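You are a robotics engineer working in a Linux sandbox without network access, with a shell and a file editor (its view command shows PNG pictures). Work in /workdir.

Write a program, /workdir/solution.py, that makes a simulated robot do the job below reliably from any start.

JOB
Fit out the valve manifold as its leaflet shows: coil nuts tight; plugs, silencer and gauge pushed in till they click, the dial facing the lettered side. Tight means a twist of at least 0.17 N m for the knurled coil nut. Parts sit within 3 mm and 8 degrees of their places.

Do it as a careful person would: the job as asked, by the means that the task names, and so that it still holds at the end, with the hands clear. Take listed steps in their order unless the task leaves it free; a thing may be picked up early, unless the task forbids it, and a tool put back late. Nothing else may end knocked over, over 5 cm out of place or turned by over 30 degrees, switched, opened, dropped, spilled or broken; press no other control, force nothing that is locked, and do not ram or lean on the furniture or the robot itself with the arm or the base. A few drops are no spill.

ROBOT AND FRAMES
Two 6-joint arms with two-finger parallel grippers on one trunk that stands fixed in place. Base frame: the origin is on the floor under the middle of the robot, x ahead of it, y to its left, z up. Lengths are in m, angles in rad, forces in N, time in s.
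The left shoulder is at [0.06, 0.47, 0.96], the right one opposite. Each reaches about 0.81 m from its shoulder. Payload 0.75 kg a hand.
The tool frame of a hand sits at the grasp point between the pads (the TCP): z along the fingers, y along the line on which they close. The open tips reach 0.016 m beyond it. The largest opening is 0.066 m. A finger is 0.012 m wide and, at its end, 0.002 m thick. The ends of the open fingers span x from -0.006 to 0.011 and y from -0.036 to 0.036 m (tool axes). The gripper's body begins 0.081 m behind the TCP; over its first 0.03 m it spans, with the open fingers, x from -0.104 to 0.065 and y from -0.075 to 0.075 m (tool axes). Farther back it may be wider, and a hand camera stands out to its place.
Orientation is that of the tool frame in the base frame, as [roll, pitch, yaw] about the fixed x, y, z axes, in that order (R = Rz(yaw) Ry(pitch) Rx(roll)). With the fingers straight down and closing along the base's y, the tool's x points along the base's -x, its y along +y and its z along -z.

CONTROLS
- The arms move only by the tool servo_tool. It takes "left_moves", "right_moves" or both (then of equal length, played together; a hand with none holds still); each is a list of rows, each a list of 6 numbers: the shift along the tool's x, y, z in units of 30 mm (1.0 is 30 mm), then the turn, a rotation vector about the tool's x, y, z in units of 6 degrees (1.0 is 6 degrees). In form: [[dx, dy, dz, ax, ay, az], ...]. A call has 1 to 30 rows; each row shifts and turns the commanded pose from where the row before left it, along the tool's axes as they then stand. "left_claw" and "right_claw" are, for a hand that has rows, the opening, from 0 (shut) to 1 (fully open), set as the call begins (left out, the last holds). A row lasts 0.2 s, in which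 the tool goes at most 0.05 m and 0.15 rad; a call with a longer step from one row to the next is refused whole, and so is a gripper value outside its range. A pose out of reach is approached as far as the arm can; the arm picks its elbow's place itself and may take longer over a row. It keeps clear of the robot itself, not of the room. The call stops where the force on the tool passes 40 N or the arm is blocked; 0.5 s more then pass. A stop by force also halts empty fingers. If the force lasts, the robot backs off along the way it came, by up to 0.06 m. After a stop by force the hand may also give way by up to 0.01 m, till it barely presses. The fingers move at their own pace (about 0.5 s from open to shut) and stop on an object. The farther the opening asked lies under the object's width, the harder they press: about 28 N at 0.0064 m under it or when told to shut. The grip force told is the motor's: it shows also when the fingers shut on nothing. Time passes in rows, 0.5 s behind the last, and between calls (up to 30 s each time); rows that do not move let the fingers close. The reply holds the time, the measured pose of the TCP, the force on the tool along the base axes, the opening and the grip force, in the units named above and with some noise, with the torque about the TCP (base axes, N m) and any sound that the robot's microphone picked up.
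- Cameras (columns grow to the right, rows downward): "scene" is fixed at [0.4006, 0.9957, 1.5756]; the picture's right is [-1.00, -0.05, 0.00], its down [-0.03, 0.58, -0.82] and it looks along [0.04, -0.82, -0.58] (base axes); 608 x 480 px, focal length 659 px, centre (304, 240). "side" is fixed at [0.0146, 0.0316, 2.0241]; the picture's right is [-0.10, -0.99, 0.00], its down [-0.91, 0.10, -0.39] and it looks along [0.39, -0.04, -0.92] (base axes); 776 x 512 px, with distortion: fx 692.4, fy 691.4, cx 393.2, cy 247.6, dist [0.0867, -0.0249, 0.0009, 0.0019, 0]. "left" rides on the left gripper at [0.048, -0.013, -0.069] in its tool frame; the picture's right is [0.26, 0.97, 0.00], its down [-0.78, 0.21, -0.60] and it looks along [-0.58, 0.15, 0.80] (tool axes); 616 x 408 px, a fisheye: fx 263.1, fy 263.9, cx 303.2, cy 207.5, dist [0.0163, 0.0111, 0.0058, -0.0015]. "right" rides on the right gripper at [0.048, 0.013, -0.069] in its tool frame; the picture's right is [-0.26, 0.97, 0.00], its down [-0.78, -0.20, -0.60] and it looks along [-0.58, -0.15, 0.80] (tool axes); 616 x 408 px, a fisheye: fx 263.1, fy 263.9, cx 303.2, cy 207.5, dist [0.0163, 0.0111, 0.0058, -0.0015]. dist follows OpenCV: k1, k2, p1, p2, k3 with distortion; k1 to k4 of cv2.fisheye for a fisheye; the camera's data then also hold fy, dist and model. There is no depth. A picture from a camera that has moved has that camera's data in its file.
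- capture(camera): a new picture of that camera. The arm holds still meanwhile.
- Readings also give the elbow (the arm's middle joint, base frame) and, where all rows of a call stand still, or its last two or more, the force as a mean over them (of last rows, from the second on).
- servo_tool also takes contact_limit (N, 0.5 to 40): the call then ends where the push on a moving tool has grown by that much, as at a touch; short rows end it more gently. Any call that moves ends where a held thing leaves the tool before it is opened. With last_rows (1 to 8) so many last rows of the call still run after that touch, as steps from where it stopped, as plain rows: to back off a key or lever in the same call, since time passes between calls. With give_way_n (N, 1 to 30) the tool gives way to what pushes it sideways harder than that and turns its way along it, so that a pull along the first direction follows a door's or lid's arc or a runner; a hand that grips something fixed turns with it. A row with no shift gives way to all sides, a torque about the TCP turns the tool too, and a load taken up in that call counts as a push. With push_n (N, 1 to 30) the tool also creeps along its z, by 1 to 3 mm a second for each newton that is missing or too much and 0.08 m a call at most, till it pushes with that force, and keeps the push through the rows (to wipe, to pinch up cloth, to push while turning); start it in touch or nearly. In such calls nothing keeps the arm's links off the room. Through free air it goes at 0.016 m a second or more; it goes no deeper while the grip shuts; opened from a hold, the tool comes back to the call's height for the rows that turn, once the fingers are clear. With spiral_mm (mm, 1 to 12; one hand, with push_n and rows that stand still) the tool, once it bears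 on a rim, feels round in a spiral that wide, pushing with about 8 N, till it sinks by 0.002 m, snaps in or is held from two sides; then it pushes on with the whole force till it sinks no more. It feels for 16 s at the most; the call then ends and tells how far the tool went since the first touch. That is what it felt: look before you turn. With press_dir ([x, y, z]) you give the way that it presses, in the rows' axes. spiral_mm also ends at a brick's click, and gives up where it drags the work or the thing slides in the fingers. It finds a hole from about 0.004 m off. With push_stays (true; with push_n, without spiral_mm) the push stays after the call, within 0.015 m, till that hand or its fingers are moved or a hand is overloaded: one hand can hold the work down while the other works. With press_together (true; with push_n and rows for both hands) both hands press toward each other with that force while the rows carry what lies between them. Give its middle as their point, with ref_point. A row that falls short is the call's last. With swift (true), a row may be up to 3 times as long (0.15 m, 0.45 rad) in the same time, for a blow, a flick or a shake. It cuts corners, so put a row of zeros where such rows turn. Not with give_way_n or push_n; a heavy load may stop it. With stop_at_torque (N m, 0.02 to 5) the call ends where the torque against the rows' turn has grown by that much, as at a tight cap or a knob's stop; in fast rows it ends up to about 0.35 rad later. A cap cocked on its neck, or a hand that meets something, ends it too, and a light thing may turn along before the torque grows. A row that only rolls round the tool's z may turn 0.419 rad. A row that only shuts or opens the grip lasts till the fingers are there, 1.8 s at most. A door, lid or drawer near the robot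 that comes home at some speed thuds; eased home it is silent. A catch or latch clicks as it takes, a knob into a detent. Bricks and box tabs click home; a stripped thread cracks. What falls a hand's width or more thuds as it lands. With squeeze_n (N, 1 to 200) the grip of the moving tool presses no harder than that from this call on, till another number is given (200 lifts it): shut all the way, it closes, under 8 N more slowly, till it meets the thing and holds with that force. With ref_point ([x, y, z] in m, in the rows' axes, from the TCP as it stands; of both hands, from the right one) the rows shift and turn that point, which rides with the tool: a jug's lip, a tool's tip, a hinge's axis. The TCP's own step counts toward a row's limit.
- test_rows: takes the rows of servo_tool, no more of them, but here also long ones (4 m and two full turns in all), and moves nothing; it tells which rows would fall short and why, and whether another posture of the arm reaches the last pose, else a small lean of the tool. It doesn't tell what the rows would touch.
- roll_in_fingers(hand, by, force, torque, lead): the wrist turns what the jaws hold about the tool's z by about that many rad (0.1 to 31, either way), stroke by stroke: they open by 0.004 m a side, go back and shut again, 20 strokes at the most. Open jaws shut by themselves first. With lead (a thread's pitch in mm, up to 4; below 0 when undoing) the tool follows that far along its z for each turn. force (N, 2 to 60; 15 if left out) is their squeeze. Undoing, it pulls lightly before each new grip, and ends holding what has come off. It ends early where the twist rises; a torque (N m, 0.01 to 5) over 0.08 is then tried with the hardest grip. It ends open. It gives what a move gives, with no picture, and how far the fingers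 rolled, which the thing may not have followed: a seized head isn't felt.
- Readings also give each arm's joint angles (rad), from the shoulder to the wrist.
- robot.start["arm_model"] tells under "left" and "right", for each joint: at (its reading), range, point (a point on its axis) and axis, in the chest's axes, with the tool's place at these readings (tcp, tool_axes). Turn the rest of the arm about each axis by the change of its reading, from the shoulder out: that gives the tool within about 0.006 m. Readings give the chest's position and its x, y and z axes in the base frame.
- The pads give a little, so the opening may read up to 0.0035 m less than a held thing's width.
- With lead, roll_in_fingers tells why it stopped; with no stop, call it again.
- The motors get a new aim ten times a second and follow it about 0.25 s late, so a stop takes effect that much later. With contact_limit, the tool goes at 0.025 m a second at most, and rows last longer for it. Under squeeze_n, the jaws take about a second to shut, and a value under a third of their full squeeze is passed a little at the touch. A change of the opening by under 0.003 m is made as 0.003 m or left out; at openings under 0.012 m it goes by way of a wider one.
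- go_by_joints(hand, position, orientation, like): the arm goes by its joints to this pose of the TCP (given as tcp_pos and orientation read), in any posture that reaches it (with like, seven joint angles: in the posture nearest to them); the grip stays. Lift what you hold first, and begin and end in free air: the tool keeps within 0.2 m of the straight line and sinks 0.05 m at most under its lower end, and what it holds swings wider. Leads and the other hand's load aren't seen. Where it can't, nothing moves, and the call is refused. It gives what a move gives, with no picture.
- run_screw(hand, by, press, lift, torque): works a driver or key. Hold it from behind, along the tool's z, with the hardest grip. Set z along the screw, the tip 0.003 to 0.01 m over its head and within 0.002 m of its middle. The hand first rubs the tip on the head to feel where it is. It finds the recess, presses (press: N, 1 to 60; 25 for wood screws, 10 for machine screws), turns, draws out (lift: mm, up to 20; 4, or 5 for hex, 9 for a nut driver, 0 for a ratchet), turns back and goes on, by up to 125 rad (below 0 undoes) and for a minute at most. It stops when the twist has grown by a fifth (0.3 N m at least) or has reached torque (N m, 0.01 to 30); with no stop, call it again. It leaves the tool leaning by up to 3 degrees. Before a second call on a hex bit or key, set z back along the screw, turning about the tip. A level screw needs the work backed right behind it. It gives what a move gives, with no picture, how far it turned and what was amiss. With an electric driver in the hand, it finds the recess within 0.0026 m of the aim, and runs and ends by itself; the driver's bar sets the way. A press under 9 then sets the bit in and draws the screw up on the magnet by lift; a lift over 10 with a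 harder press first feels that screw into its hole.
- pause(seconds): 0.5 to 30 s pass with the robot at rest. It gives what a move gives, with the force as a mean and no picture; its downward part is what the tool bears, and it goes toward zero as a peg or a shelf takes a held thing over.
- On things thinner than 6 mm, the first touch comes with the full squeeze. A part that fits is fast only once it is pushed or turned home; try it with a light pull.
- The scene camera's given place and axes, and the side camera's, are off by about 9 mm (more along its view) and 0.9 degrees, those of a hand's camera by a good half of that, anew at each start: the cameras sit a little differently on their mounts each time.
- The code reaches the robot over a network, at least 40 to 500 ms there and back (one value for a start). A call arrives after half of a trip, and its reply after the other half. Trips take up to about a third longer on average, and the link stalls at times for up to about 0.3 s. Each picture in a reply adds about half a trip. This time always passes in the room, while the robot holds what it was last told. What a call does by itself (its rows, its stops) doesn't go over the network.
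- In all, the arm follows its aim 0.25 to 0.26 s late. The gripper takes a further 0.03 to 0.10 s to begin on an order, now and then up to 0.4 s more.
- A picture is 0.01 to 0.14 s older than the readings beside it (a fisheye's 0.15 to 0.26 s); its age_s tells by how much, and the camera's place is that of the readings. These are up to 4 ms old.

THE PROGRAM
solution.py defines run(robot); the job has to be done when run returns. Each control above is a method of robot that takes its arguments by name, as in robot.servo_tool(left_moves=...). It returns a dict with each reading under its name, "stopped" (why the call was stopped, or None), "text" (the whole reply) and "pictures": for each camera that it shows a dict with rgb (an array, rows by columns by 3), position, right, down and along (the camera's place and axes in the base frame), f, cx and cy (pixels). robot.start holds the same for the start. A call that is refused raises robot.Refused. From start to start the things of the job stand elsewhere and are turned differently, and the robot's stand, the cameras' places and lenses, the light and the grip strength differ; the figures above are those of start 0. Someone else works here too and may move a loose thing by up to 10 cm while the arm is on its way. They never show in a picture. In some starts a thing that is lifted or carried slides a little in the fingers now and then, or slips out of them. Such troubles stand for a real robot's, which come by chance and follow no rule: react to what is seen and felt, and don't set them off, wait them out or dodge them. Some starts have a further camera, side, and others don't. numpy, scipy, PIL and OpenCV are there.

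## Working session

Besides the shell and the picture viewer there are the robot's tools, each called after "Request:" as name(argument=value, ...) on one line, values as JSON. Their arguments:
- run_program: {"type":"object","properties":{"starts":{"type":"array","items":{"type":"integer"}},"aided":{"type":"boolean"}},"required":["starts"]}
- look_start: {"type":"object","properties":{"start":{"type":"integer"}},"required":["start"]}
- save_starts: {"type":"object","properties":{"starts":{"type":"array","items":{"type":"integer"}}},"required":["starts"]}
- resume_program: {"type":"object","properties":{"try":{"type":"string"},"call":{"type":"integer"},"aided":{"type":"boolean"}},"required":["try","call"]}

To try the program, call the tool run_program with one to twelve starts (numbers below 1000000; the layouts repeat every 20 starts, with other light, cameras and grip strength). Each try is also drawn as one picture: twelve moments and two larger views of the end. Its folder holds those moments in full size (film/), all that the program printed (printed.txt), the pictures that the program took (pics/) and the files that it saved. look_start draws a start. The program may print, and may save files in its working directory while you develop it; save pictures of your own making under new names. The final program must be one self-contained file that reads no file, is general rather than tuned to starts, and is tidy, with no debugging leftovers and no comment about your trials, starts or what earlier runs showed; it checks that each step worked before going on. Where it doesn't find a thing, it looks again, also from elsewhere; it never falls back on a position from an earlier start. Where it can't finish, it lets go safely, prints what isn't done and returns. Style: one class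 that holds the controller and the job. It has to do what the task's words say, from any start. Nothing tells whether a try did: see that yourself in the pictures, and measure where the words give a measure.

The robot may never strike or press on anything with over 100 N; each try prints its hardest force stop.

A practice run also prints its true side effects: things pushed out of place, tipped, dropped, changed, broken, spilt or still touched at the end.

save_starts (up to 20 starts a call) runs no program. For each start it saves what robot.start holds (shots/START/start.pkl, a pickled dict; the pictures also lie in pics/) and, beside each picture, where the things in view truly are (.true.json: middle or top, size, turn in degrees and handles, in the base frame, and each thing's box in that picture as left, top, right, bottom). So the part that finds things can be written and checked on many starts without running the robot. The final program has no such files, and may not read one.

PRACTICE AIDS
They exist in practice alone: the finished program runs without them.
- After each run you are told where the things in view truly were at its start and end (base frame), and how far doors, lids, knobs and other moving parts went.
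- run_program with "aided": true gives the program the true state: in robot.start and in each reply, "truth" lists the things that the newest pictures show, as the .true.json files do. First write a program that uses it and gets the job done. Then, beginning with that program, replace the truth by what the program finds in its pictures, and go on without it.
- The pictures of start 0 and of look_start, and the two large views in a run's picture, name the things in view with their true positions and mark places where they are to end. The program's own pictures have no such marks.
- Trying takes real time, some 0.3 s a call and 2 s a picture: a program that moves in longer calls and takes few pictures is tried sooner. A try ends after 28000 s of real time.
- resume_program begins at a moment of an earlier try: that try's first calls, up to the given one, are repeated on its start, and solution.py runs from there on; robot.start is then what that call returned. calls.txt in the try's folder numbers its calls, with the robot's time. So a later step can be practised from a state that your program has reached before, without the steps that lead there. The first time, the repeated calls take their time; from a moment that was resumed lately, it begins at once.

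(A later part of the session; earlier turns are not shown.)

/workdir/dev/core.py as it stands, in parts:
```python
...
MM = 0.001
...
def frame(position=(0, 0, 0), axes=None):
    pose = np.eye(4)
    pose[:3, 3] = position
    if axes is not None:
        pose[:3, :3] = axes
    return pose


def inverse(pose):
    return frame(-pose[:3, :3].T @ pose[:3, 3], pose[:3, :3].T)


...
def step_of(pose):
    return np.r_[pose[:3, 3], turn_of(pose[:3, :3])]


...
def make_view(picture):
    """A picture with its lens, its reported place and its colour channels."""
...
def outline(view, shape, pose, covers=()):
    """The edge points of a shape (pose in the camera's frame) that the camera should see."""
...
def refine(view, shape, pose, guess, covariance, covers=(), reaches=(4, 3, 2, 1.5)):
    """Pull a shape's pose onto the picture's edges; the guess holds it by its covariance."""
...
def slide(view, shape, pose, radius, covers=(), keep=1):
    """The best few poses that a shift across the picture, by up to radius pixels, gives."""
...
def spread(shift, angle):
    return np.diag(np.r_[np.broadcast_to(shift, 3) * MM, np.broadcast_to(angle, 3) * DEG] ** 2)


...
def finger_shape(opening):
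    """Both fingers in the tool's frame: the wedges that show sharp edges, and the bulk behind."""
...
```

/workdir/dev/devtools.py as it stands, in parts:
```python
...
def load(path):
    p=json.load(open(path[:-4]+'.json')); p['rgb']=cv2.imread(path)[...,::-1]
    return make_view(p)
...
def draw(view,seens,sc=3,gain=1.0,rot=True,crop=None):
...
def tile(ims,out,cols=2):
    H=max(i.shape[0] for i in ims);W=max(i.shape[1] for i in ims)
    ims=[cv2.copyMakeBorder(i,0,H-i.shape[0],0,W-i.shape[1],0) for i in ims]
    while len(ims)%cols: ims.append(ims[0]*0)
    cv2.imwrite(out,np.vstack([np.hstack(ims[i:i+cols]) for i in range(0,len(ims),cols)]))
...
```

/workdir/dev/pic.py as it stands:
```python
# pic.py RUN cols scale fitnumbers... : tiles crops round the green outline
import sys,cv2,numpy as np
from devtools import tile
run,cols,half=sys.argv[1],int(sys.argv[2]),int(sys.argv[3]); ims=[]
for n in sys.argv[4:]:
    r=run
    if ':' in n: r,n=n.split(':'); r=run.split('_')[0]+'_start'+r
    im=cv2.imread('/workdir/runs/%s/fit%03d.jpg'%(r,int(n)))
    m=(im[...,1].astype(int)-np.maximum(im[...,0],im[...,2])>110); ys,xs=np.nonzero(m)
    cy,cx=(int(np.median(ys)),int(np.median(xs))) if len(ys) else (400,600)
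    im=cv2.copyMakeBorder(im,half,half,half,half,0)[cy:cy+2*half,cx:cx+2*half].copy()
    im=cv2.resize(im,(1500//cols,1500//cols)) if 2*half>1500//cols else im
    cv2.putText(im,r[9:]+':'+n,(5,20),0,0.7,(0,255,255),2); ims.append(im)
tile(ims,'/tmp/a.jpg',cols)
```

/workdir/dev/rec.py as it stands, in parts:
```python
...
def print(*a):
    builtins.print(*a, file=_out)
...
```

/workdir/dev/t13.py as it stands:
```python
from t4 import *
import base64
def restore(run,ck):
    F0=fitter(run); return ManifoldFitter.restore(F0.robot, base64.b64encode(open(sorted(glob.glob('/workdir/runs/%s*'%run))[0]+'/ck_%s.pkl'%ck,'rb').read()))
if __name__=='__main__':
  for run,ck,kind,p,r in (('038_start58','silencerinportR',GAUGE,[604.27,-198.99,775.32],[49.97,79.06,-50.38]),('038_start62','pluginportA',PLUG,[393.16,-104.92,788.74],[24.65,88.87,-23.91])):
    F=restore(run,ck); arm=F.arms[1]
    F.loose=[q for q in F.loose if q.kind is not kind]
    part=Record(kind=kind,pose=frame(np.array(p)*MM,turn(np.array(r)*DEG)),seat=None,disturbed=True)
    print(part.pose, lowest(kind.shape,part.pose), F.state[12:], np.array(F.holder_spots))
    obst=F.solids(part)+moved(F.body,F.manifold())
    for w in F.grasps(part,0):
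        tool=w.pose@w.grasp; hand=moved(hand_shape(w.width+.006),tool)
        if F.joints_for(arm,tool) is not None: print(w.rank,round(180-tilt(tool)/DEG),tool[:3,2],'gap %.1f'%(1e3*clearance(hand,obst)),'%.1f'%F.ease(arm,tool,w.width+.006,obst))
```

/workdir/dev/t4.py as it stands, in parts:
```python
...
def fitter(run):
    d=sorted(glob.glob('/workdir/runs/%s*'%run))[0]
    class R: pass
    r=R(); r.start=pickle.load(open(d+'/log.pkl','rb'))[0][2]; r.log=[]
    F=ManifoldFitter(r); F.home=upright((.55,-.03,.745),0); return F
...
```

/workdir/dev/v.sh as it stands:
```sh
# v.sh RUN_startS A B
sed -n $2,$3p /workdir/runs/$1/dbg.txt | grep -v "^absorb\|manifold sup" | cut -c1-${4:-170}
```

```bash
cd /workdir/dev; python3 pic.py 045_start85 3 250 126 128 136 144 164 165; sh v.sh 045_start85 790 862 165 | grep -v "pick miss"; sh v.sh 045_start85 1116 1150 165
```

```text
 #419[942] r servo 2  p [399.1 -43.  835.8] F [10 12 -3] w 14.5 g 33 Tz -0.05 
   at [ 2.08 -0.6  13.83]
fit116 held plug sup 0.45 0.89 60 [397.72 -46.09 818.31] [ 3.39 -6.86 47.86]
   held change [-2.25 -1.13  6.07  0.26 -7.38 -0.03]
   line [ 1.91 -0.51 13.82]
 #421[944] r servo 2  p [397.6 -42.5 836.6] F [10 11 -5] w 14.5 g 33 Tz 0.01 
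   at [ 0.49  0.06 14.62]
 #422[945] r servo 3  p [396.3 -41.2 832.4] F [2 3 6] w 14.5 g 33 Tz -0.01 
   at [-0.56  1.35 10.43]
 #423[949] r servo 10 push_n=25.00 spiral_mm=3.50 p [394.6 -40.3 820.3] F [-1 -2  0] w 14.5 g 33 Tz -0.01 stopped in row 10 (right hand): it sank and bears again, or
 #424[950] r servo 2 claw=0.46 p [394.6 -40.3 820.4] F [-2 -2 -1] w 30.4 g 0 Tz -0.04 
 #425[952] r servo 5  p [395.  -39.7 866.8] F [ 1  1 -5] w 30.4 g 0 Tz 0.03 
fit119 seated plug sup 1.0 0.96 81 [396.22 -43.05 797.97] [-0.15  0.28  3.34]
SEATED plug in port A [-0.31  0.05 -0.12 -0.49  0.32  1.17]
   reverse False
CHECKPOINT pluginportA call 426 clock 836
plan True  1.72 [0.   0.   0.02 0.   3.14 0.  ] [ 0.52 -0.29  0.76] 1 -> [ 0.4  -0.08  0.8 ] 0
 #427[959] r servo 17 claw=0.42 p [ 521.2 -295.   819.6] F [1 0 4] w 27.4 g 0 Tz 0.03 
fit120 plug sup 1.0 0.98 80 [ 520.73 -295.27  765.56] [ 0.04 -0.59 15.32]
 #429[962] r servo 8  p [ 519.7 -292.8  790.1] F [2 0 5] w 27.4 g 0 Tz 0.01 
fit121 plug sup 0.92 0.98 91 [ 520.2  -295.43  766.33] [ 0.06 -0.48 15.86]
 #431[964] r servo 4 claw=0.00 p [ 519.2 -292.7  789.3] F [2 1 8] w 14.2 g 33 Tz 0.02 
 #432[965] r servo 5  p [ 520.1 -292.6  831. ] F [ 2  0 -7] w 14.2 g 33 Tz 0.00 
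 #433[969] r servo 15  p [396.6 -84.6 874.5] F [1 1 4] w 14.5 g 33 Tz -0.01 
fit122 held plug sup 0.46 0.89 56 [395.42 -87.28 858.2 ] [ 3.72 -7.94 47.06]
   held change [-2.79 -0.88  6.76  0.35 -8.6   0.01]
   line [-0.81  1.05 55.15]
 #435[973] r servo 10  p [397.2 -84.8 842.5] F [0 2 4] w 14.5 g 33 Tz -0.06 
   at [-0.4   0.74 23.27]
fit124 held plug sup 0.49 0.9 55 [395.99 -87.52 826.34] [ 3.76 -8.16 47.21]
   held change [-2.81 -0.89  6.83  0.37 -8.64 -0.01]
   line [-0.33  0.81 22.35]
 #437[975] r servo 2  p [397.1 -85.3 839.7] F [2 1 3] w 14.5 g 33 Tz -0.02 
   at [-0.54  0.29 19.56]
 #438[976] r servo 5  p [398.7 -85.3 831.7] F [ 3  4 17] w 14.5 g 34 Tz -0.01 
   at [ 0.97  0.51 11.53]
 #439[993] r servo 10 push_n=25.00 spiral_mm=3.50 p [398.2 -84.8 830.3] F [-14  -5  10] w 14.5 g 34 Tz 0.06  the right tool went since the first touch: [-0.0004, 0.0
 #440[994] r servo 6 contact_limit=1.00 p [398.1 -84.7 830.4] F [-2 -2  0] w 14.5 g 33 Tz -0.04 stopped in row 2 (right hand): the force on the tool changed by as mu
 #441[996] r servo 5  p [397.8 -84.6 876.5] F [ 2  0 -7] w 14.5 g 33 Tz -0.01 
 #442[997] r servo 4  p [399.4 -87.3 873.5] F [1 0 4] w 14.5 g 33 Tz -0.03 
fit126 held plug sup 0.47 0.89 57 [398.43 -89.78 857.77] [ 3.41 -7.88 46.89]
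   held change [-2.49 -0.9   7.31  0.38 -8.33  0.01]
   line [ 1.74 -1.54 54.43]
 #444[1001] r servo 9  p [396.7 -83.1 844. ] F [1 1 4] w 14.5 g 33 Tz 0.05 
   at [-1.23  2.7  25.03]
fit128 held plug sup 0.47 0.9 57 [395.88 -85.5  827.54] [ 3.24 -5.95 46.81]
   held change [-2.33 -1.06  6.52  0.42 -6.53  0.01]
   line [-1.43  2.67 23.98]
 #446[1003] r servo 3  p [396.4 -85.4 838.5] F [1 2 4] w 14.5 g 33 Tz 0.01 
   at [-1.75  0.36 18.49]
fit130 held plug sup 0.47 0.9 64 [395.46 -87.91 822.36] [ 3.26 -6.3  46.78]
   held change [-2.49 -1.02  6.85  0.32 -6.86 -0.01]
   line [-1.33  0.39 18.05]
 #448[1005] r servo 2  p [398.4 -83.9 835.5] F [-8 -9  0] w 14.5 g 32 Tz -0.04 
   at [ 0.68  2.01 15.  ]
fit132 held plug sup 0.49 0.9 63 [397.56 -86.23 819.2 ] [ 3.43 -6.73 46.83]
   held change [-2.4  -1.02  6.77  0.31 -6.98 -0.  ]
 #581[1342] r servo 2 claw=0.67 p [ 428.5 -318.   767.5] F [2 1 1] w 43.9 g 0 Tz -0.02 
 #582[1343] r servo 5  p [ 430.3 -318.   810.2] F [ 0  0 -7] w 44.2 g 0 Tz 0.01 
plan False  76.34 [-0.01 -0.    0.01  0.    1.57 -0.  ] [ 0.42 -0.32  0.75] 97 -> [ 0.42 -0.31  0.75] 90
 #583[1354] r servo 9 claw=0.42 p [ 429.5 -319.7  801.4] F [1 1 4] w 28.1 g 0 Tz 0.03 
fit184 plug sup 0.88 0.98 149 [ 418.04 -321.95  752.04] [-13.71  96.27  12.19]
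 #585[1357] r servo 10  p [ 426.3 -318.5  767.2] F [-3 -4 17] w 28.4 g 0 Tz -0.10 
fit185 plug sup 0.82 0.98 146 [ 417.93 -321.79  753.27] [-13.63  96.04  11.91]
   pick miss [ 3.25  0.87 -5.29 -0.31  0.06 -0.23]
 #587[1359] r servo 5  p [ 426.8 -318.5  767. ] F [-22  -8  28] w 28.4 g 1 Tz -0.21 
   pick miss [ 2.74  0.73 -5.15 -0.27  0.28  0.46]
 #588[1360] r servo 4  p [ 426.6 -318.4  767.1] F [2 1 7] w 28.1 g 0 Tz 0.01 stopped in row 3 (right hand): the force on the tool passed its limit at 40 N (the readi
fitting the plug in port B: the right arm was stopped: stopped in row 3 (right hand): the force on the tool passed its limit at 40 N (the readings are from after the
 #589[1362] r servo 2 claw=0.67 p [ 426.4 -317.3  767.4] F [-1  0  2] w 43.9 g 0 Tz -0.03 
 #590[1364] r servo 5  p [ 426.1 -317.9  811.7] F [ 2  2 -6] w 44.2 g 0 Tz -0.02 
plan False  76.16 [-0.01 -0.    0.01  0.    1.57  0.  ] [ 0.42 -0.32  0.75] 97 -> [ 0.42 -0.31  0.75] 90
 #591[1375] r servo 9 claw=0.42 p [ 429.3 -320.   799. ] F [1 1 4] w 28.1 g 0 Tz -0.04 
fit186 plug sup 0.88 0.99 150 [ 418.02 -321.8   751.53] [-13.76  95.01  12.44]
 #593[1378] r servo 10  p [ 429.9 -320.1  767.1] F [-5 -2 20] w 28.1 g 1 Tz -0.16 
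fit187 plug sup 0.82 0.99 147 [ 418.36 -321.81  753.2 ] [-13.9   95.54  12.33]
   pick miss [ 0.55 -1.6  -5.51  0.07 -0.17 -0.07]
 #595[1380] r servo 4  p [ 430.5 -319.7  766.9] F [-20 -10  28] w 28.4 g 2 Tz -0.19 
   pick miss [-0.16 -1.38 -5.39  0.13 -0.35  1.3 ]
 #596[1381] r servo 4  p [ 430.3 -319.7  767.1] F [2 1 3] w 28.1 g 0 Tz 0.00 stopped in row 4 (right hand): the force on the tool passed its limit at 40 N (the readi
fitting the plug in port B: the right arm was stopped: stopped in row 4 (right hand): the force on the tool passed its limit at 40 N (the readings are from after the
 #597[1382] r servo 2 claw=0.67 p [ 430.3 -318.7  767.3] F [-3 -1  0] w 44.2 g 0 Tz -0.10 
 #598[1384] r servo 5  p [ 429.  -319.7  810.2] F [ 0  0 -8] w 44.2 g 0 Tz -0.01 
plan False  76.02 [-0.01 -0.    0.01  0.    1.57  0.  ] [ 0.42 -0.32  0.75] 96 -> [ 0.42 -0.31  0.75] 90
 #599[1397] r servo 9 claw=0.42 p [ 429.8 -317.7  801.7] F [2 0 4] w 28.1 g 0 Tz 0.02 
fit188 plug sup 0.87 1.0 150 [ 418.42 -322.15  751.39] [-13.83  94.47  12.6 ]
 #601[1400] r servo 10  p [ 429.  -318.5  766.8] F [-7 -3 21] w 28.1 g 0 Tz -0.12 
fit189 plug sup 0.81 0.99 146 [ 418.6  -321.72  753.1 ] [-13.67  95.37  12.13]
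   pick miss [ 1.16  0.2  -5.21  0.08 -1.07 -0.4 ]
 #603[1402] r servo 4  p [ 429.9 -318.3  766.9] F [-23  -9  27] w 28.4 g 0 Tz -0.13 
   pick miss [ 0.22  0.14 -5.41  0.01  0.13  0.86]
 #604[1403] r servo 4  p [ 429.7 -318.3  767.1] F [1 1 5] w 28.1 g 0 Tz 0.02 stopped in row 4 (right hand): the force on the tool passed its limit at 45 N (the readi
```

View /tmp/a.jpg

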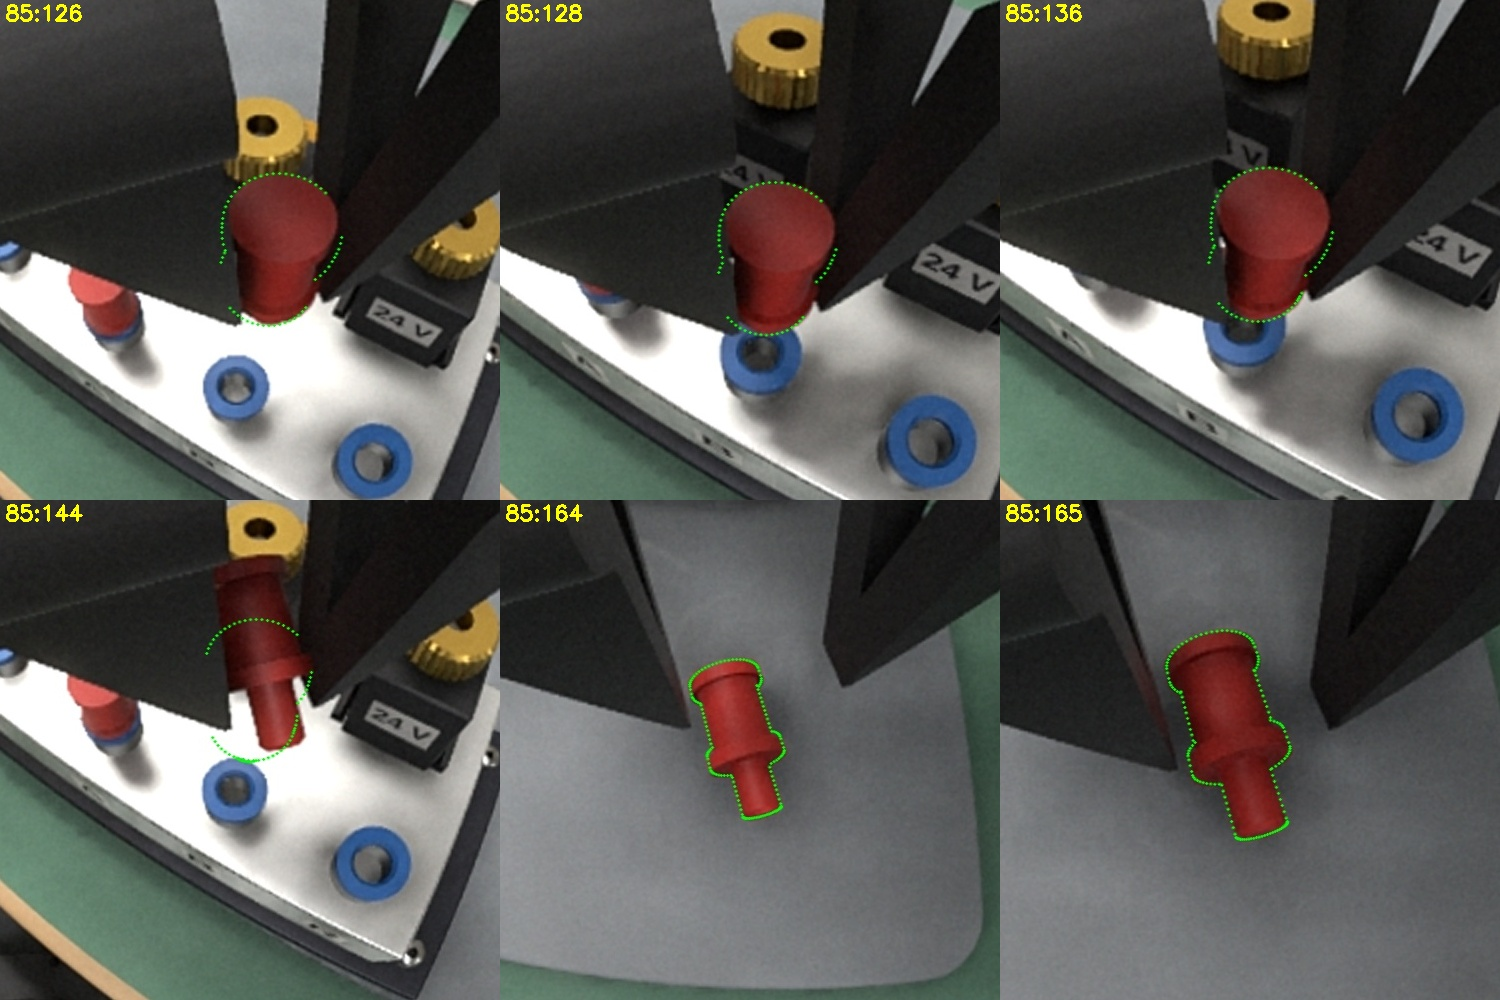

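```bash
cd /workdir/dev; for s in 79 80 81 82 83 84 85 86 87 88 89 90; do echo "== $s"; grep "^mount" ../runs/045_start$s/dbg.txt | cut -c7-70 | paste - - ; grep -A1 "held plug\|held silencer\|held gauge" ../runs/045_start$s/dbg.txt | grep "held change" | head -1;  grep -A1 "held coil nut" ../runs/045_start$s/dbg.txt | grep "held change" | head -1; done
```

```text
== 79
0.9 [ 5.88  0.04 -5.32 11.25  5.83 -0.67]	1.0 [ 0.04  0.01 -0.03  1.62  0.64  0.92]
0.97 [ 0.01 -0.01 -0.02  0.55  0.07  0.32]	1.0 [-0.01  0.02 -0.03  0.54  0.13  0.32]
0.99 [ 3.2  -3.58 -5.26  5.41 -5.51 -2.6 ]	0.96 [-0.02 -0.    0.04  0.43 -0.42  0.23]
0.98 [-0.    0.    0.01  0.36 -0.15  0.2 ]	0.98 [-0.   -0.   -0.01  0.18 -0.07  0.03]
   held change [-0.29  0.09  0.07 -0.07  0.33  0.  ]
   held change [-0.25 -0.26 -0.02  0.06  1.13  0.  ]
== 80
0.99 [ 0.78 -0.58  4.28 -7.05  2.47  3.65]	1.0 [-0.    0.01  0.02 -0.74  0.13 -0.37]
0.97 [-0.01 -0.02  0.   -0.46  0.07 -0.2 ]	0.96 [ 0.01  0.02 -0.02 -0.17 -0.03 -0.11]
0.93 [ 1.13 -1.19  3.01 -4.1  -5.13 -0.51]	0.98 [-0.02  0.    0.03 -1.45 -0.78 -0.61]
0.98 [ 0.   -0.01 -0.02 -0.49 -0.17 -0.23]	0.98 [ 0.    0.   -0.03 -0.2  -0.23 -0.16]
   held change [ 0.1   0.01  0.32 -0.12 -0.78 -0.  ]
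   held change [-0.71 -0.32  0.4   0.03  0.97 -0.  ]
== 81
0.93 [-10.43  -2.41   5.63   1.84   2.54   0.65]	1.0 [0.   0.02 0.04 0.42 0.26 0.45]
0.97 [ 0.02 -0.01 -0.04  0.43  0.34  0.29]	0.99 [ 0.01  0.03 -0.03  0.1  -0.07  0.16]
0.97 [ 5.33 -3.34 -9.03 -4.25  4.7   0.49]	0.95 [ 0.02 -0.01  0.01 -0.78  0.28 -0.49]
0.95 [-0.01 -0.02  0.   -0.1   0.3  -0.1 ]	0.98 [ 0.01  0.01 -0.01 -0.22  0.17 -0.02]
   held change [ 0.43 -0.04 -0.31 -0.23 -1.15 -0.  ]
   held change [-0.42 -0.28  0.03  0.14  0.72  0.  ]
== 82
0.98 [-3.57  1.18  9.98  7.11 -1.42 -0.09]	0.94 [0.   0.01 0.06 1.22 0.02 0.54]
0.98 [-0.01 -0.02 -0.07  0.62 -0.24  0.42]	0.98 [ 0.02  0.03 -0.02  0.49 -0.2   0.34]
0.97 [ 3.37 -0.43 -0.73  1.67  4.59 -5.28]	0.98 [ 0.01  0.01  0.05  0.04  0.2  -0.13]
0.95 [ 0.01 -0.02 -0.02  0.15  0.4  -0.03]	0.97 [ 0.01  0.01 -0.03 -0.03  0.24 -0.14]
   held change [ 0.26 -0.16 -0.4   0.01 -0.43  0.  ]
   held change [-0.26 -0.2  -0.56  0.09  1.65 -0.01]
== 83
0.97 [ 2.42  4.35  4.7   3.69 -1.94  6.49]	1.0 [ 0.    0.01  0.02  0.92 -0.1   0.68]
0.95 [-0.   -0.01 -0.01  0.36 -0.16  0.2 ]	0.97 [-0.    0.01 -0.02  0.32  0.    0.23]
0.93 [2.08 3.43 2.   0.55 0.84 0.63]	0.97 [ 0.    0.02  0.03 -0.26  0.01 -0.08]
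0.98 [ 0.01  0.   -0.04  0.08  0.05  0.12]	0.97 [ 0.   -0.01 -0.03 -0.17  0.09 -0.15]
   held change [ 0.41  0.11  0.47 -0.12  0.07 -0.  ]
   held change [-0.3  -0.48 -0.17  0.14  0.87 -0.  ]
== 84
0.95 [ 6.35 -0.13 -1.99  4.85 -3.   -4.35]	1.0 [ 0.01 -0.01 -0.03  0.42 -0.38 -0.02]
0.97 [-0.01 -0.02 -0.04  0.07 -0.24  0.02]	0.97 [ 0.02  0.03 -0.02 -0.17  0.13 -0.12]
0.98 [-0.11  0.75  0.06 -4.24  6.06 -0.77]	0.95 [ 0.03  0.   -0.05 -1.58  0.22 -0.79]
0.97 [ 0.   -0.01 -0.02 -0.48  0.25 -0.28]	0.94 [ 0.01  0.01  0.   -0.29  0.17 -0.09]
   held change [-0.17  0.    2.05 -0.09 -1.28 -0.01]
   held change [-0.24 -0.36  0.12  0.03  0.53 -0.  ]
== 85
1.0 [ 0.22 -3.25  2.64  4.69  1.93 -1.18]	0.96 [-0.   -0.01  0.03  0.41  0.2   0.2 ]
0.97 [ 0.   -0.   -0.03  0.22  0.07  0.12]	0.99 [ 0.01  0.01 -0.03  0.18  0.02  0.11]
0.84 [  7.49  -2.95 -10.06   2.59   9.16  18.14]	0.84 [0.   0.01 0.08 2.84 1.12 1.81]
0.86 [-0.01  0.03  0.04  1.42  0.6   0.92]	0.86 [ 0.01  0.01 -0.03  0.72  0.53  0.45]
   held change [-2.22 -1.17  6.25  0.29 -8.   -0.03]
   held change [-0.63 -0.25  0.47  0.06  1.33 -0.  ]
== 86
0.97 [-0.62 -3.15 -3.42  3.08 -6.4   3.13]	0.98 [-0.01  0.    0.04  0.43 -0.45  0.31]
0.95 [-0.01 -0.01 -0.04  0.22 -0.35  0.14]	0.99 [ 0.02  0.02 -0.04  0.27 -0.21  0.27]
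0.93 [-3.17 -6.91  4.02 -3.15 -1.65  4.26]	0.98 [-0.02  0.01  0.07  0.37 -0.16  0.67]
0.98 [-0.01  0.01 -0.03  0.09 -0.2   0.07]	0.94 [ 0.01 -0.01 -0.02  0.2  -0.03  0.17]
   held change [ 0.45 -0.01 -0.41 -0.12 -0.63  0.  ]
   held change [ 0.05 -0.32  0.17  0.09  0.99  0.  ]
== 87
0.93 [ 1.96 -3.7   4.81  9.48  1.58  5.22]	1.0 [ 0.04 -0.   -0.12  2.8   0.42  1.44]
0.96 [-0.    0.   -0.01  0.83  0.    0.47]	0.94 [ 0.02  0.02 -0.04  0.85  0.11  0.56]
0.94 [ 0.25 -2.87 -1.74  5.13  1.75 -9.88]	0.97 [-0.   -0.02  0.05  0.34  0.09 -0.08]
0.95 [-0.   -0.01  0.01  0.39  0.15  0.14]	0.97 [ 0.    0.   -0.02 -0.08  0.1  -0.14]
   held change [ 0.56 -0.02  0.04 -0.09 -0.61  0.  ]
   held change [-0.37 -0.21 -0.49  0.07  0.89  0.  ]
== 88
0.99 [-2.88 -5.56  4.57  3.42 -7.57  2.11]	1.0 [-0.03  0.01  0.05  0.6  -0.97  0.38]
0.95 [-0.    0.   -0.04  0.22 -0.35  0.21]	0.95 [-0.    0.01  0.01  0.04 -0.27  0.02]
0.99 [ 0.88 -1.82 -0.84 -4.36  1.6   0.75]	0.94 [ 0.    0.    0.06 -0.57 -0.02 -0.14]
0.97 [ 0.01 -0.02 -0.05 -0.3  -0.06 -0.19]	0.98 [ 0.01  0.01 -0.04 -0.15  0.05 -0.11]
   held change [ 0.19  0.08  0.18 -0.25 -1.23  0.01]
   held change [-0.04 -0.08  0.26 -0.    0.42 -0.  ]
== 89
0.95 [-2.81 -2.41 -0.58  4.62  1.15  3.71]	1.0 [0.02 0.01 0.01 1.16 0.47 0.88]
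0.96 [ 0.   -0.01 -0.01  0.6   0.24  0.4 ]	0.98 [-0.01  0.03 -0.01  0.33 -0.05  0.27]
0.92 [ 1.58  2.28 -0.87 -0.38  0.   -7.65]	0.94 [ 0.01 -0.   -0.02 -1.89 -0.1  -1.01]
0.96 [ 0.01 -0.01 -0.05 -0.66 -0.18 -0.36]	0.95 [-0.01 -0.01  0.01 -0.38 -0.08 -0.3 ]
   held change [ 1.47 -0.25 -1.16 -0.03 -0.74 -0.  ]
   held change [-0.99 -0.29 -0.95  0.03  3.61 -0.01]
== 90
0.95 [-1.04 -4.02  3.22  1.55 -2.62  6.5 ]	0.97 [-0.    0.    0.02  0.96 -0.27  0.64]
0.96 [-0.    0.   -0.01  0.28 -0.09  0.2 ]	1.0 [ 0.01  0.01 -0.01  0.29 -0.06  0.18]
0.94 [ 7.05  1.65 -1.86  1.23 -1.36 -6.52]	0.96 [-0.   -0.    0.   -0.32 -0.25 -0.31]
0.97 [ 0.   -0.   -0.02  0.   -0.   -0.01]	0.96 [ 0.   -0.   -0.03 -0.15  0.09 -0.23]
   held change [-0.67  0.07  1.34  0.06 -0.7  -0.  ]
   held change [-0.29 -0.35  0.08  0.09  0.55  0.01]
```

```bash
cd /workdir/dev; cat t4.py | head -30; cat > t23.py <<'E'
from t13 import *
import sys
run='045_start85'; d='/workdir/runs/'+run
log=pickle.load(open(d+'/log.pkl','rb')); f=open(d+'/views.pkl','rb'); M=[pickle.load(f) for _ in range(12)]
F=fitter(run); arm=F.arms[1]; m0=arm.mount
ims=[]
R=[m for m in M if m['arm']=='right'][:4]
for m in R[:2]:
    v=make_view(log[m['i']][2]['pictures']['right'])
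    sh=finger_shape(m['opening']); print(m['opening'])
    variants = [frame((0, 0, depth * MM)) @ m0 for depth in range(-16, 17, 4)]
    found=[match for pose in variants for match in slide(v,sh,pose,30,(),3)]
    fits=[]
    for sc,pose in sorted(found,key=lambda x:-x[0])[:8]:
        fit=refine(v,sh,pose,m0,spread((4,4,6),0.4)); fits.append(fit)
        f2=refine(v,sh,fit.pose,m0,spread((4,4,6),0.4),reaches=(6,4,3,2))
        print('%.2f'%sc,step_of(inverse(m0)@pose)[:3]*1e3,'%.2f'%fit.support,step_of(inverse(m0)@fit.pose)*1e3,'%.2f'%f2.support,step_of(inverse(m0)@f2.pose)*1e3)
    ims.append(draw(v,[outline(v,sh,R[3]['mount'])],sc=2,gain=2.0))
tile(ims,'/tmp/a.jpg',1)
E
python3 t23.py
```

```text
# offline: standing detection + likeness on recorded views
import sys,time,glob
from devtools import *
exec(open('../solution.py').read().split('import pickle, traceback')[0])
np.set_printoptions(precision=2,suppress=True,linewidth=170)
def fitter(run):
    d=sorted(glob.glob('/workdir/runs/%s*'%run))[0]
    class R: pass
    r=R(); r.start=pickle.load(open(d+'/log.pkl','rb'))[0][2]; r.log=[]
    F=ManifoldFitter(r); F.home=upright((.55,-.03,.745),0); return F
if __name__=='__main__':
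  for run,ks in (('026',(0,1,2,3,4,5,6,7,11)),('012',range(0,12))):
    V=run_views(run); F=fitter(run)
    for k in ks:
        v=V[k]; F.state=V[k+1].meta['state'] if k<8 else v.meta['state']; arm=F.arms[v.meta['arm']=='right']
        F.loose=[];F.holder_spots=[]; out=[]
        F.note=lambda *a: out.append('%s %d,%d %.2f/%.2f'%(a[1][-4:],*a[2][:2],a[4],a[5]))
        t=time.time()
        for kind in (PLUG,SILENCER,GAUGE) if arm.name=='right' else (COIL,NUT): F.spot_standing(arm,v,kind)
        print(run,k,'%.0fs'%(time.time()-t),' | '.join(out))
0.066
0.99 [ 4.83 -4.68 -2.75] 0.71 [ 4.76 -5.73 -0.62 -1.36  7.5   6.28] 0.98 [ 5.87 -6.2  -3.97  0.56  9.11  1.63]
0.86 [  7.31  -2.34 -10.43] 0.84 [  7.49  -2.95 -10.06   2.59   9.16  18.14] 0.85 [  7.49  -2.93 -10.01   2.51   9.31  18.36]
0.82 [ 6.26 -2.86 -6.24] 0.57 [ 6.35 -2.39 -7.02 -3.13  3.53 20.03] 0.85 [  7.49  -2.93 -10.01   2.51   9.31  18.36]
0.75 [ 3.9  -4.62  1.59] 0.73 [ 4.34 -5.57  0.65 -1.86  6.77  7.96] 0.98 [ 5.87 -6.2  -3.97  0.56  9.11  1.63]
0.68 [ 2.42 -3.99  5.67] 0.70 [ 2.59 -4.83  5.77 -4.38  2.38 14.46] 0.72 [ 2.66 -4.85  5.62 -3.15  3.64 14.96]
0.66 [ 1.26 -3.85  9.79] 0.63 [ 1.43 -4.38  9.05 -5.41  0.86 17.63] 0.72 [ 2.14 -4.63  7.11 -4.76  2.06 16.38]
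0.59 [  8.83  -2.73 -14.65] 0.84 [  7.49  -2.95 -10.06   2.61   9.16  18.15] 0.85 [  7.49  -2.93 -10.01   2.51   9.31  18.36]
0.58 [-2.25 -2.9  17.38] 0.47 [ 0.19 -4.57  9.91 -1.13  5.33 -5.06] 0.55 [ 1.25 -4.78  7.65 -1.8   5.89 -0.47]
0.066
0.94 [ 4.83 -4.68 -2.75] 0.73 [ 4.67 -5.69 -0.32 -1.24  6.78  6.68] 0.98 [ 5.88 -6.21 -3.98  0.23  8.67  1.26]
0.81 [  7.31  -2.34 -10.43] 0.84 [  7.49  -2.97 -10.01   2.32   8.43  18.02] 0.84 [ 7.49 -2.96 -9.98  2.36  8.79 18.17]
0.79 [ 6.17 -4.01 -6.64] 0.84 [  7.49  -2.97 -10.01   2.33   8.43  18.02] 0.84 [ 7.49 -2.96 -9.98  2.36  8.79 18.17]
0.72 [ 3.9  -4.62  1.59] 0.73 [ 4.06 -5.43  1.5  -1.58  6.08  9.28] 0.98 [ 5.88 -6.21 -3.98  0.23  8.67  1.26]
0.67 [ 2.42 -3.99  5.67] 0.73 [ 3.99 -5.4   1.74 -1.25  6.69  9.94] 0.73 [ 4.78 -5.74 -0.64 -1.22  6.8   6.19]
0.60 [-1.18 -3.24 13.21] 0.50 [-0.05 -4.38 10.99 -1.51  5.64 -0.62] 0.69 [ 3.44 -5.18  3.36 -3.36  4.2  11.67]
0.59 [ 1.26 -3.85  9.79] 0.73 [ 3.79 -5.31  2.31 -1.86  5.53 10.53] 0.73 [ 3.98 -5.39  1.77 -1.22  6.79 10.09]
0.58 [-2.25 -2.9  17.38] 0.49 [-0.8  -4.16 12.89 -1.74  5.2  -0.96] 0.48 [ 0.19 -4.46 10.36 -1.9   5.67 -0.98]
```

View /tmp/a.jpg

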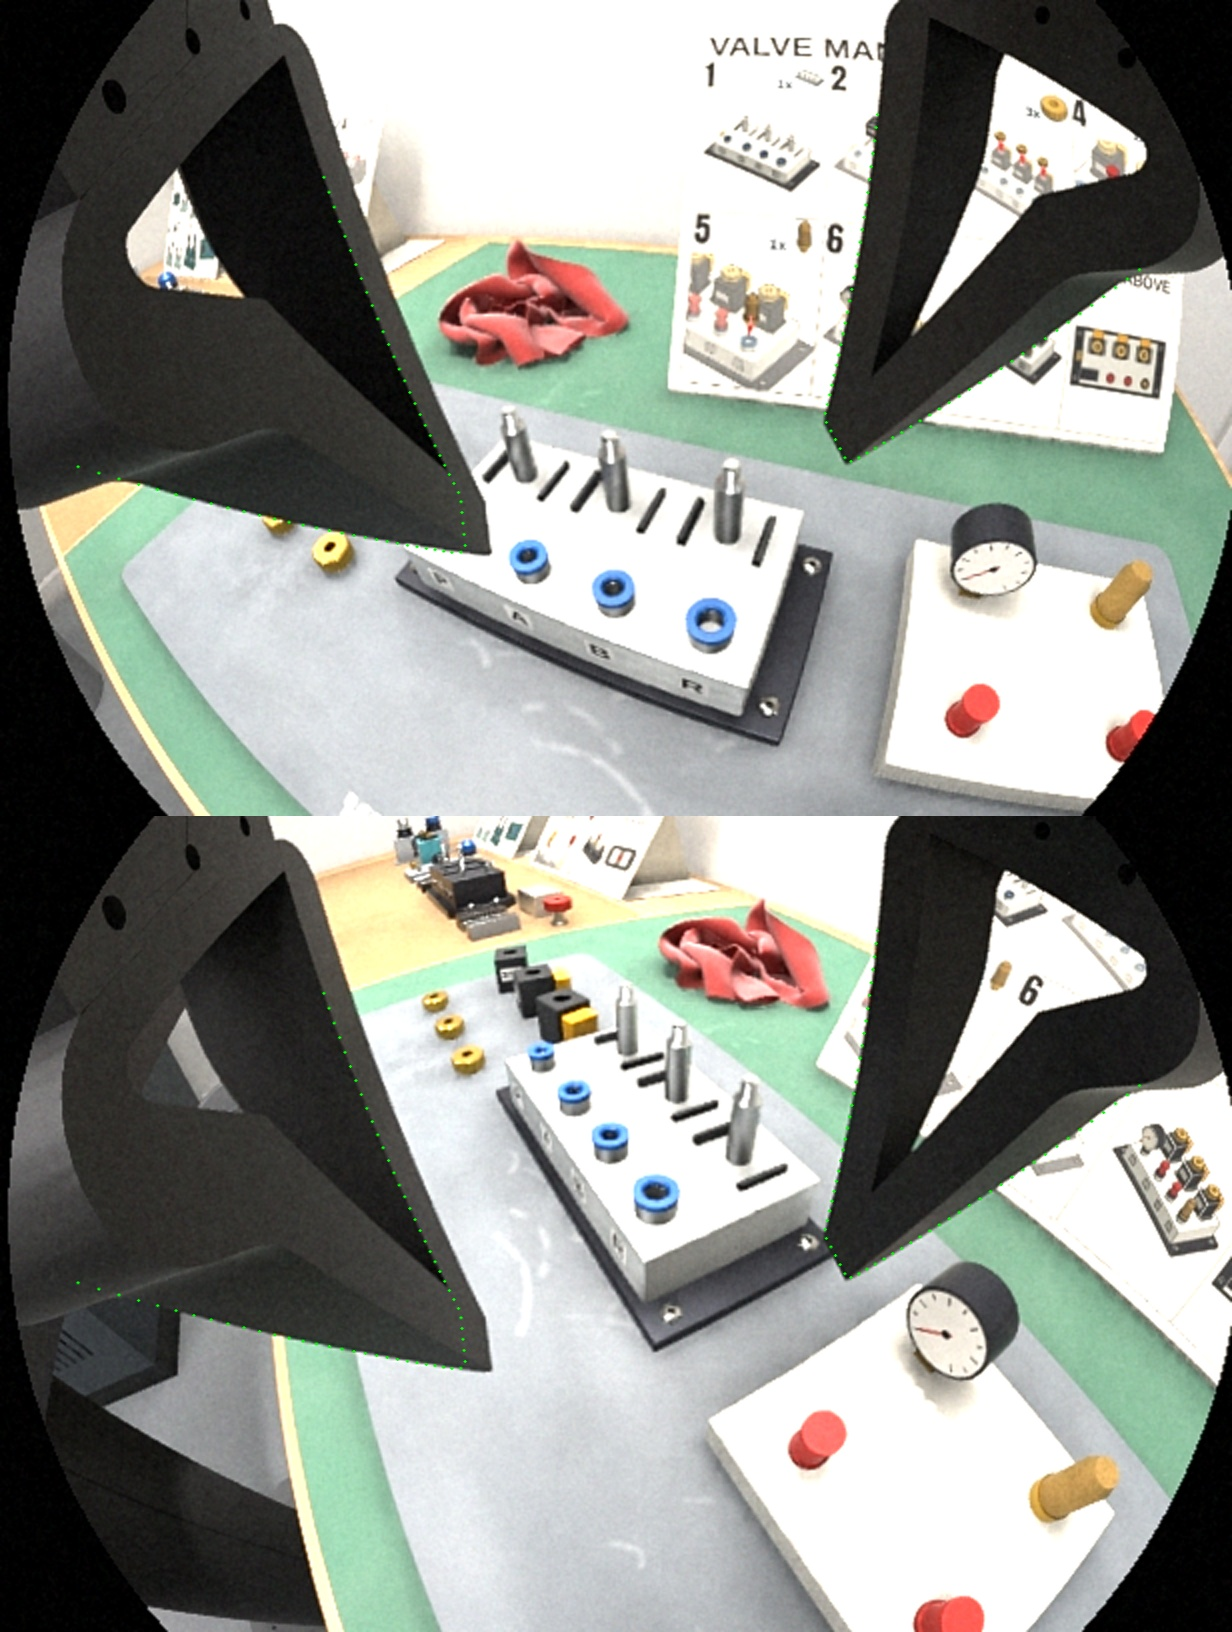

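```bash
cd /workdir/dev; wc -l geo.py vis.py det.py kin.py ctl.py job1.py job2.py; grep -n "def learn_mount" -A75 ctl.py; cat t23.py
```

```text
  279 geo.py
  223 vis.py
  214 det.py
  135 kin.py
  256 ctl.py
  136 job1.py
  589 job2.py
 1832 total
186:    def learn_mount(self, arm, view):
187-        """Find where the camera sits on the hand, from the outline of the fingers."""
188-        variants = [frame((0, 0, depth * MM)) @ arm.mount for depth in range(-16, 17, 4)]
189-        fit = locate(view, finger_shape(arm.opening), arm.mount, arm.mount_doubt, radius=30, variants=variants, tries=3)
190-        self.note("mount", fit.support, step_of(inverse(arm.mount) @ fit.pose) * 1000)
191-        if fit.support > 0.6:
192-            arm.mount, arm.mount_doubt = fit.pose, fit.covariance + spread(0.3, 0.02)
193-            self.place_view(arm, view)
194-        return fit.support > 0.6
195-
196-    def solids(self, without=None):
197-        """The parts on the mat and on the manifold, and their holder, in the room's frame."""
198-        placed = [(part.kind, part.pose) for part in self.loose if part is not without]
199-        placed += [(seat.kind, self.manifold() @ seat.pose) for seat in self.fitted()]
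200-        solids = [solid for kind, pose in placed for solid in moved(kind.shape, pose)]
201-        if self.holder_spots:
202-            low, high = np.min(self.holder_spots, 0) - HOLDER_RIM, np.max(self.holder_spots, 0) + HOLDER_RIM
203-            low[2], high[2] = low[2] - PLUG.waits, low[2] - 3 * MM
204-            solids.append(box(*np.c_[low, high] / MM, UNSEEN, spacing=10))
205-        return solids
206-
207-    def obstacles(self, without=None):
208-        return self.solids(without) + moved(self.body, self.manifold())
209-
210-    def covers(self, arm, view, without=None):
211-        """Everything that may hide a part from the camera, in the camera's frame."""
212-        return view.covers + moved(self.obstacles(without), inverse(view.pose))
213-
214-    def see_manifold(self, arm, view):
215-        """The manifold's pose as this picture shows it, or None. It also improves the estimates."""
216-        covers = view.covers + moved(self.solids(), inverse(view.pose))
217-        if arm.held is not None:
218-            covers += moved(arm.held.kind.shape, arm.mount @ arm.held.pose)
219-        guess = inverse(view.pose) @ self.manifold()
220-        fit = locate(view, self.body, guess, spread(8, 2), covers, radius=16)
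221-        fit = refine(view, self.body, fit.pose, guess, spread(8, 2), covers, reaches=(3, 2))
222-        if fit.support < 0.65:
223-            found = find_manifold(view, view.pose, self.body, view.covers)
224-            if found is not None:
225-                found = refine(view, self.body, found.pose, found.pose, spread(8, 2), covers)
226-                fit = max(fit, found, key=lambda f: f.support)
227-        self.note_fit("manifold", view, self.body, fit.pose, covers, fit)
228-        if fit.support < 0.55 or fit.count < 100:
229-            return None
230-        self.absorb(arm, arm.mount, fit)
231-        self.place_view(arm, view)
232-        return view.pose @ fit.pose
233-
234-    def absorb(self, arm, mount, fit):
235-        """A Kalman step on the joint offsets and the manifold's place, from one sight of it."""
236-        sight, prior = inverse(mount) @ fit.pose, self.state.copy()
237-
238-        def miss(state):
239-            tool = forward(arm, arm.joints + state[arm.offsets])[0]
240-            return step_of(inverse(upright(state[12:15], state[15])) @ tool @ sight)
241-
242-        lever = np.stack([step_of(inverse(sight) @ nudge(1e-6 * e) @ sight) for e in np.eye(6)], 1) / 1e-6
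243-        noise = 4 * fit.covariance + lever @ spread(1.0, 0.25) @ lever.T
244-        loose = np.diag(np.r_[np.zeros(12), 0.05, 0.05, 0, 0.3] ** 2)
245-        for doubt in (self.doubt, self.doubt + loose):
246-            state = prior
247-            for _ in range(3):
248-                rates = np.stack([miss(state + 1e-6 * e) - miss(state) for e in np.eye(16)], 1) / 1e-6
249-                surprise = rates @ (state - prior) - miss(state)
250-                weight = np.linalg.inv(rates @ doubt @ rates.T + noise)
251-                gain = doubt @ rates.T @ weight
252-                state = prior + gain @ surprise
253-            self.note("absorb", surprise @ weight @ surprise, state[arm.offsets] * 1000, state[12:] * 1000)
254-            if surprise @ weight @ surprise < 25:
255-                self.state, self.doubt = state, doubt - gain @ rates @ doubt
256-                return
from t13 import *
import sys
run='045_start85'; d='/workdir/runs/'+run
log=pickle.load(open(d+'/log.pkl','rb')); f=open(d+'/views.pkl','rb'); M=[pickle.load(f) for _ in range(12)]
F=fitter(run); arm=F.arms[1]; m0=arm.mount
ims=[]
R=[m for m in M if m['arm']=='right'][:4]
for m in R[:2]:
    v=make_view(log[m['i']][2]['pictures']['right'])
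    sh=finger_shape(m['opening']); print(m['opening'])
    variants = [frame((0, 0, depth * MM)) @ m0 for depth in range(-16, 17, 4)]
    found=[match for pose in variants for match in slide(v,sh,pose,30,(),3)]
    fits=[]
    for sc,pose in sorted(found,key=lambda x:-x[0])[:8]:
        fit=refine(v,sh,pose,m0,spread((4,4,6),0.4)); fits.append(fit)
        f2=refine(v,sh,fit.pose,m0,spread((4,4,6),0.4),reaches=(6,4,3,2))
        print('%.2f'%sc,step_of(inverse(m0)@pose)[:3]*1e3,'%.2f'%fit.support,step_of(inverse(m0)@fit.pose)*1e3,'%.2f'%f2.support,step_of(inverse(m0)@f2.pose)*1e3)
    ims.append(draw(v,[outline(v,sh,R[3]['mount'])],sc=2,gain=2.0))
tile(ims,'/tmp/a.jpg',1)
```

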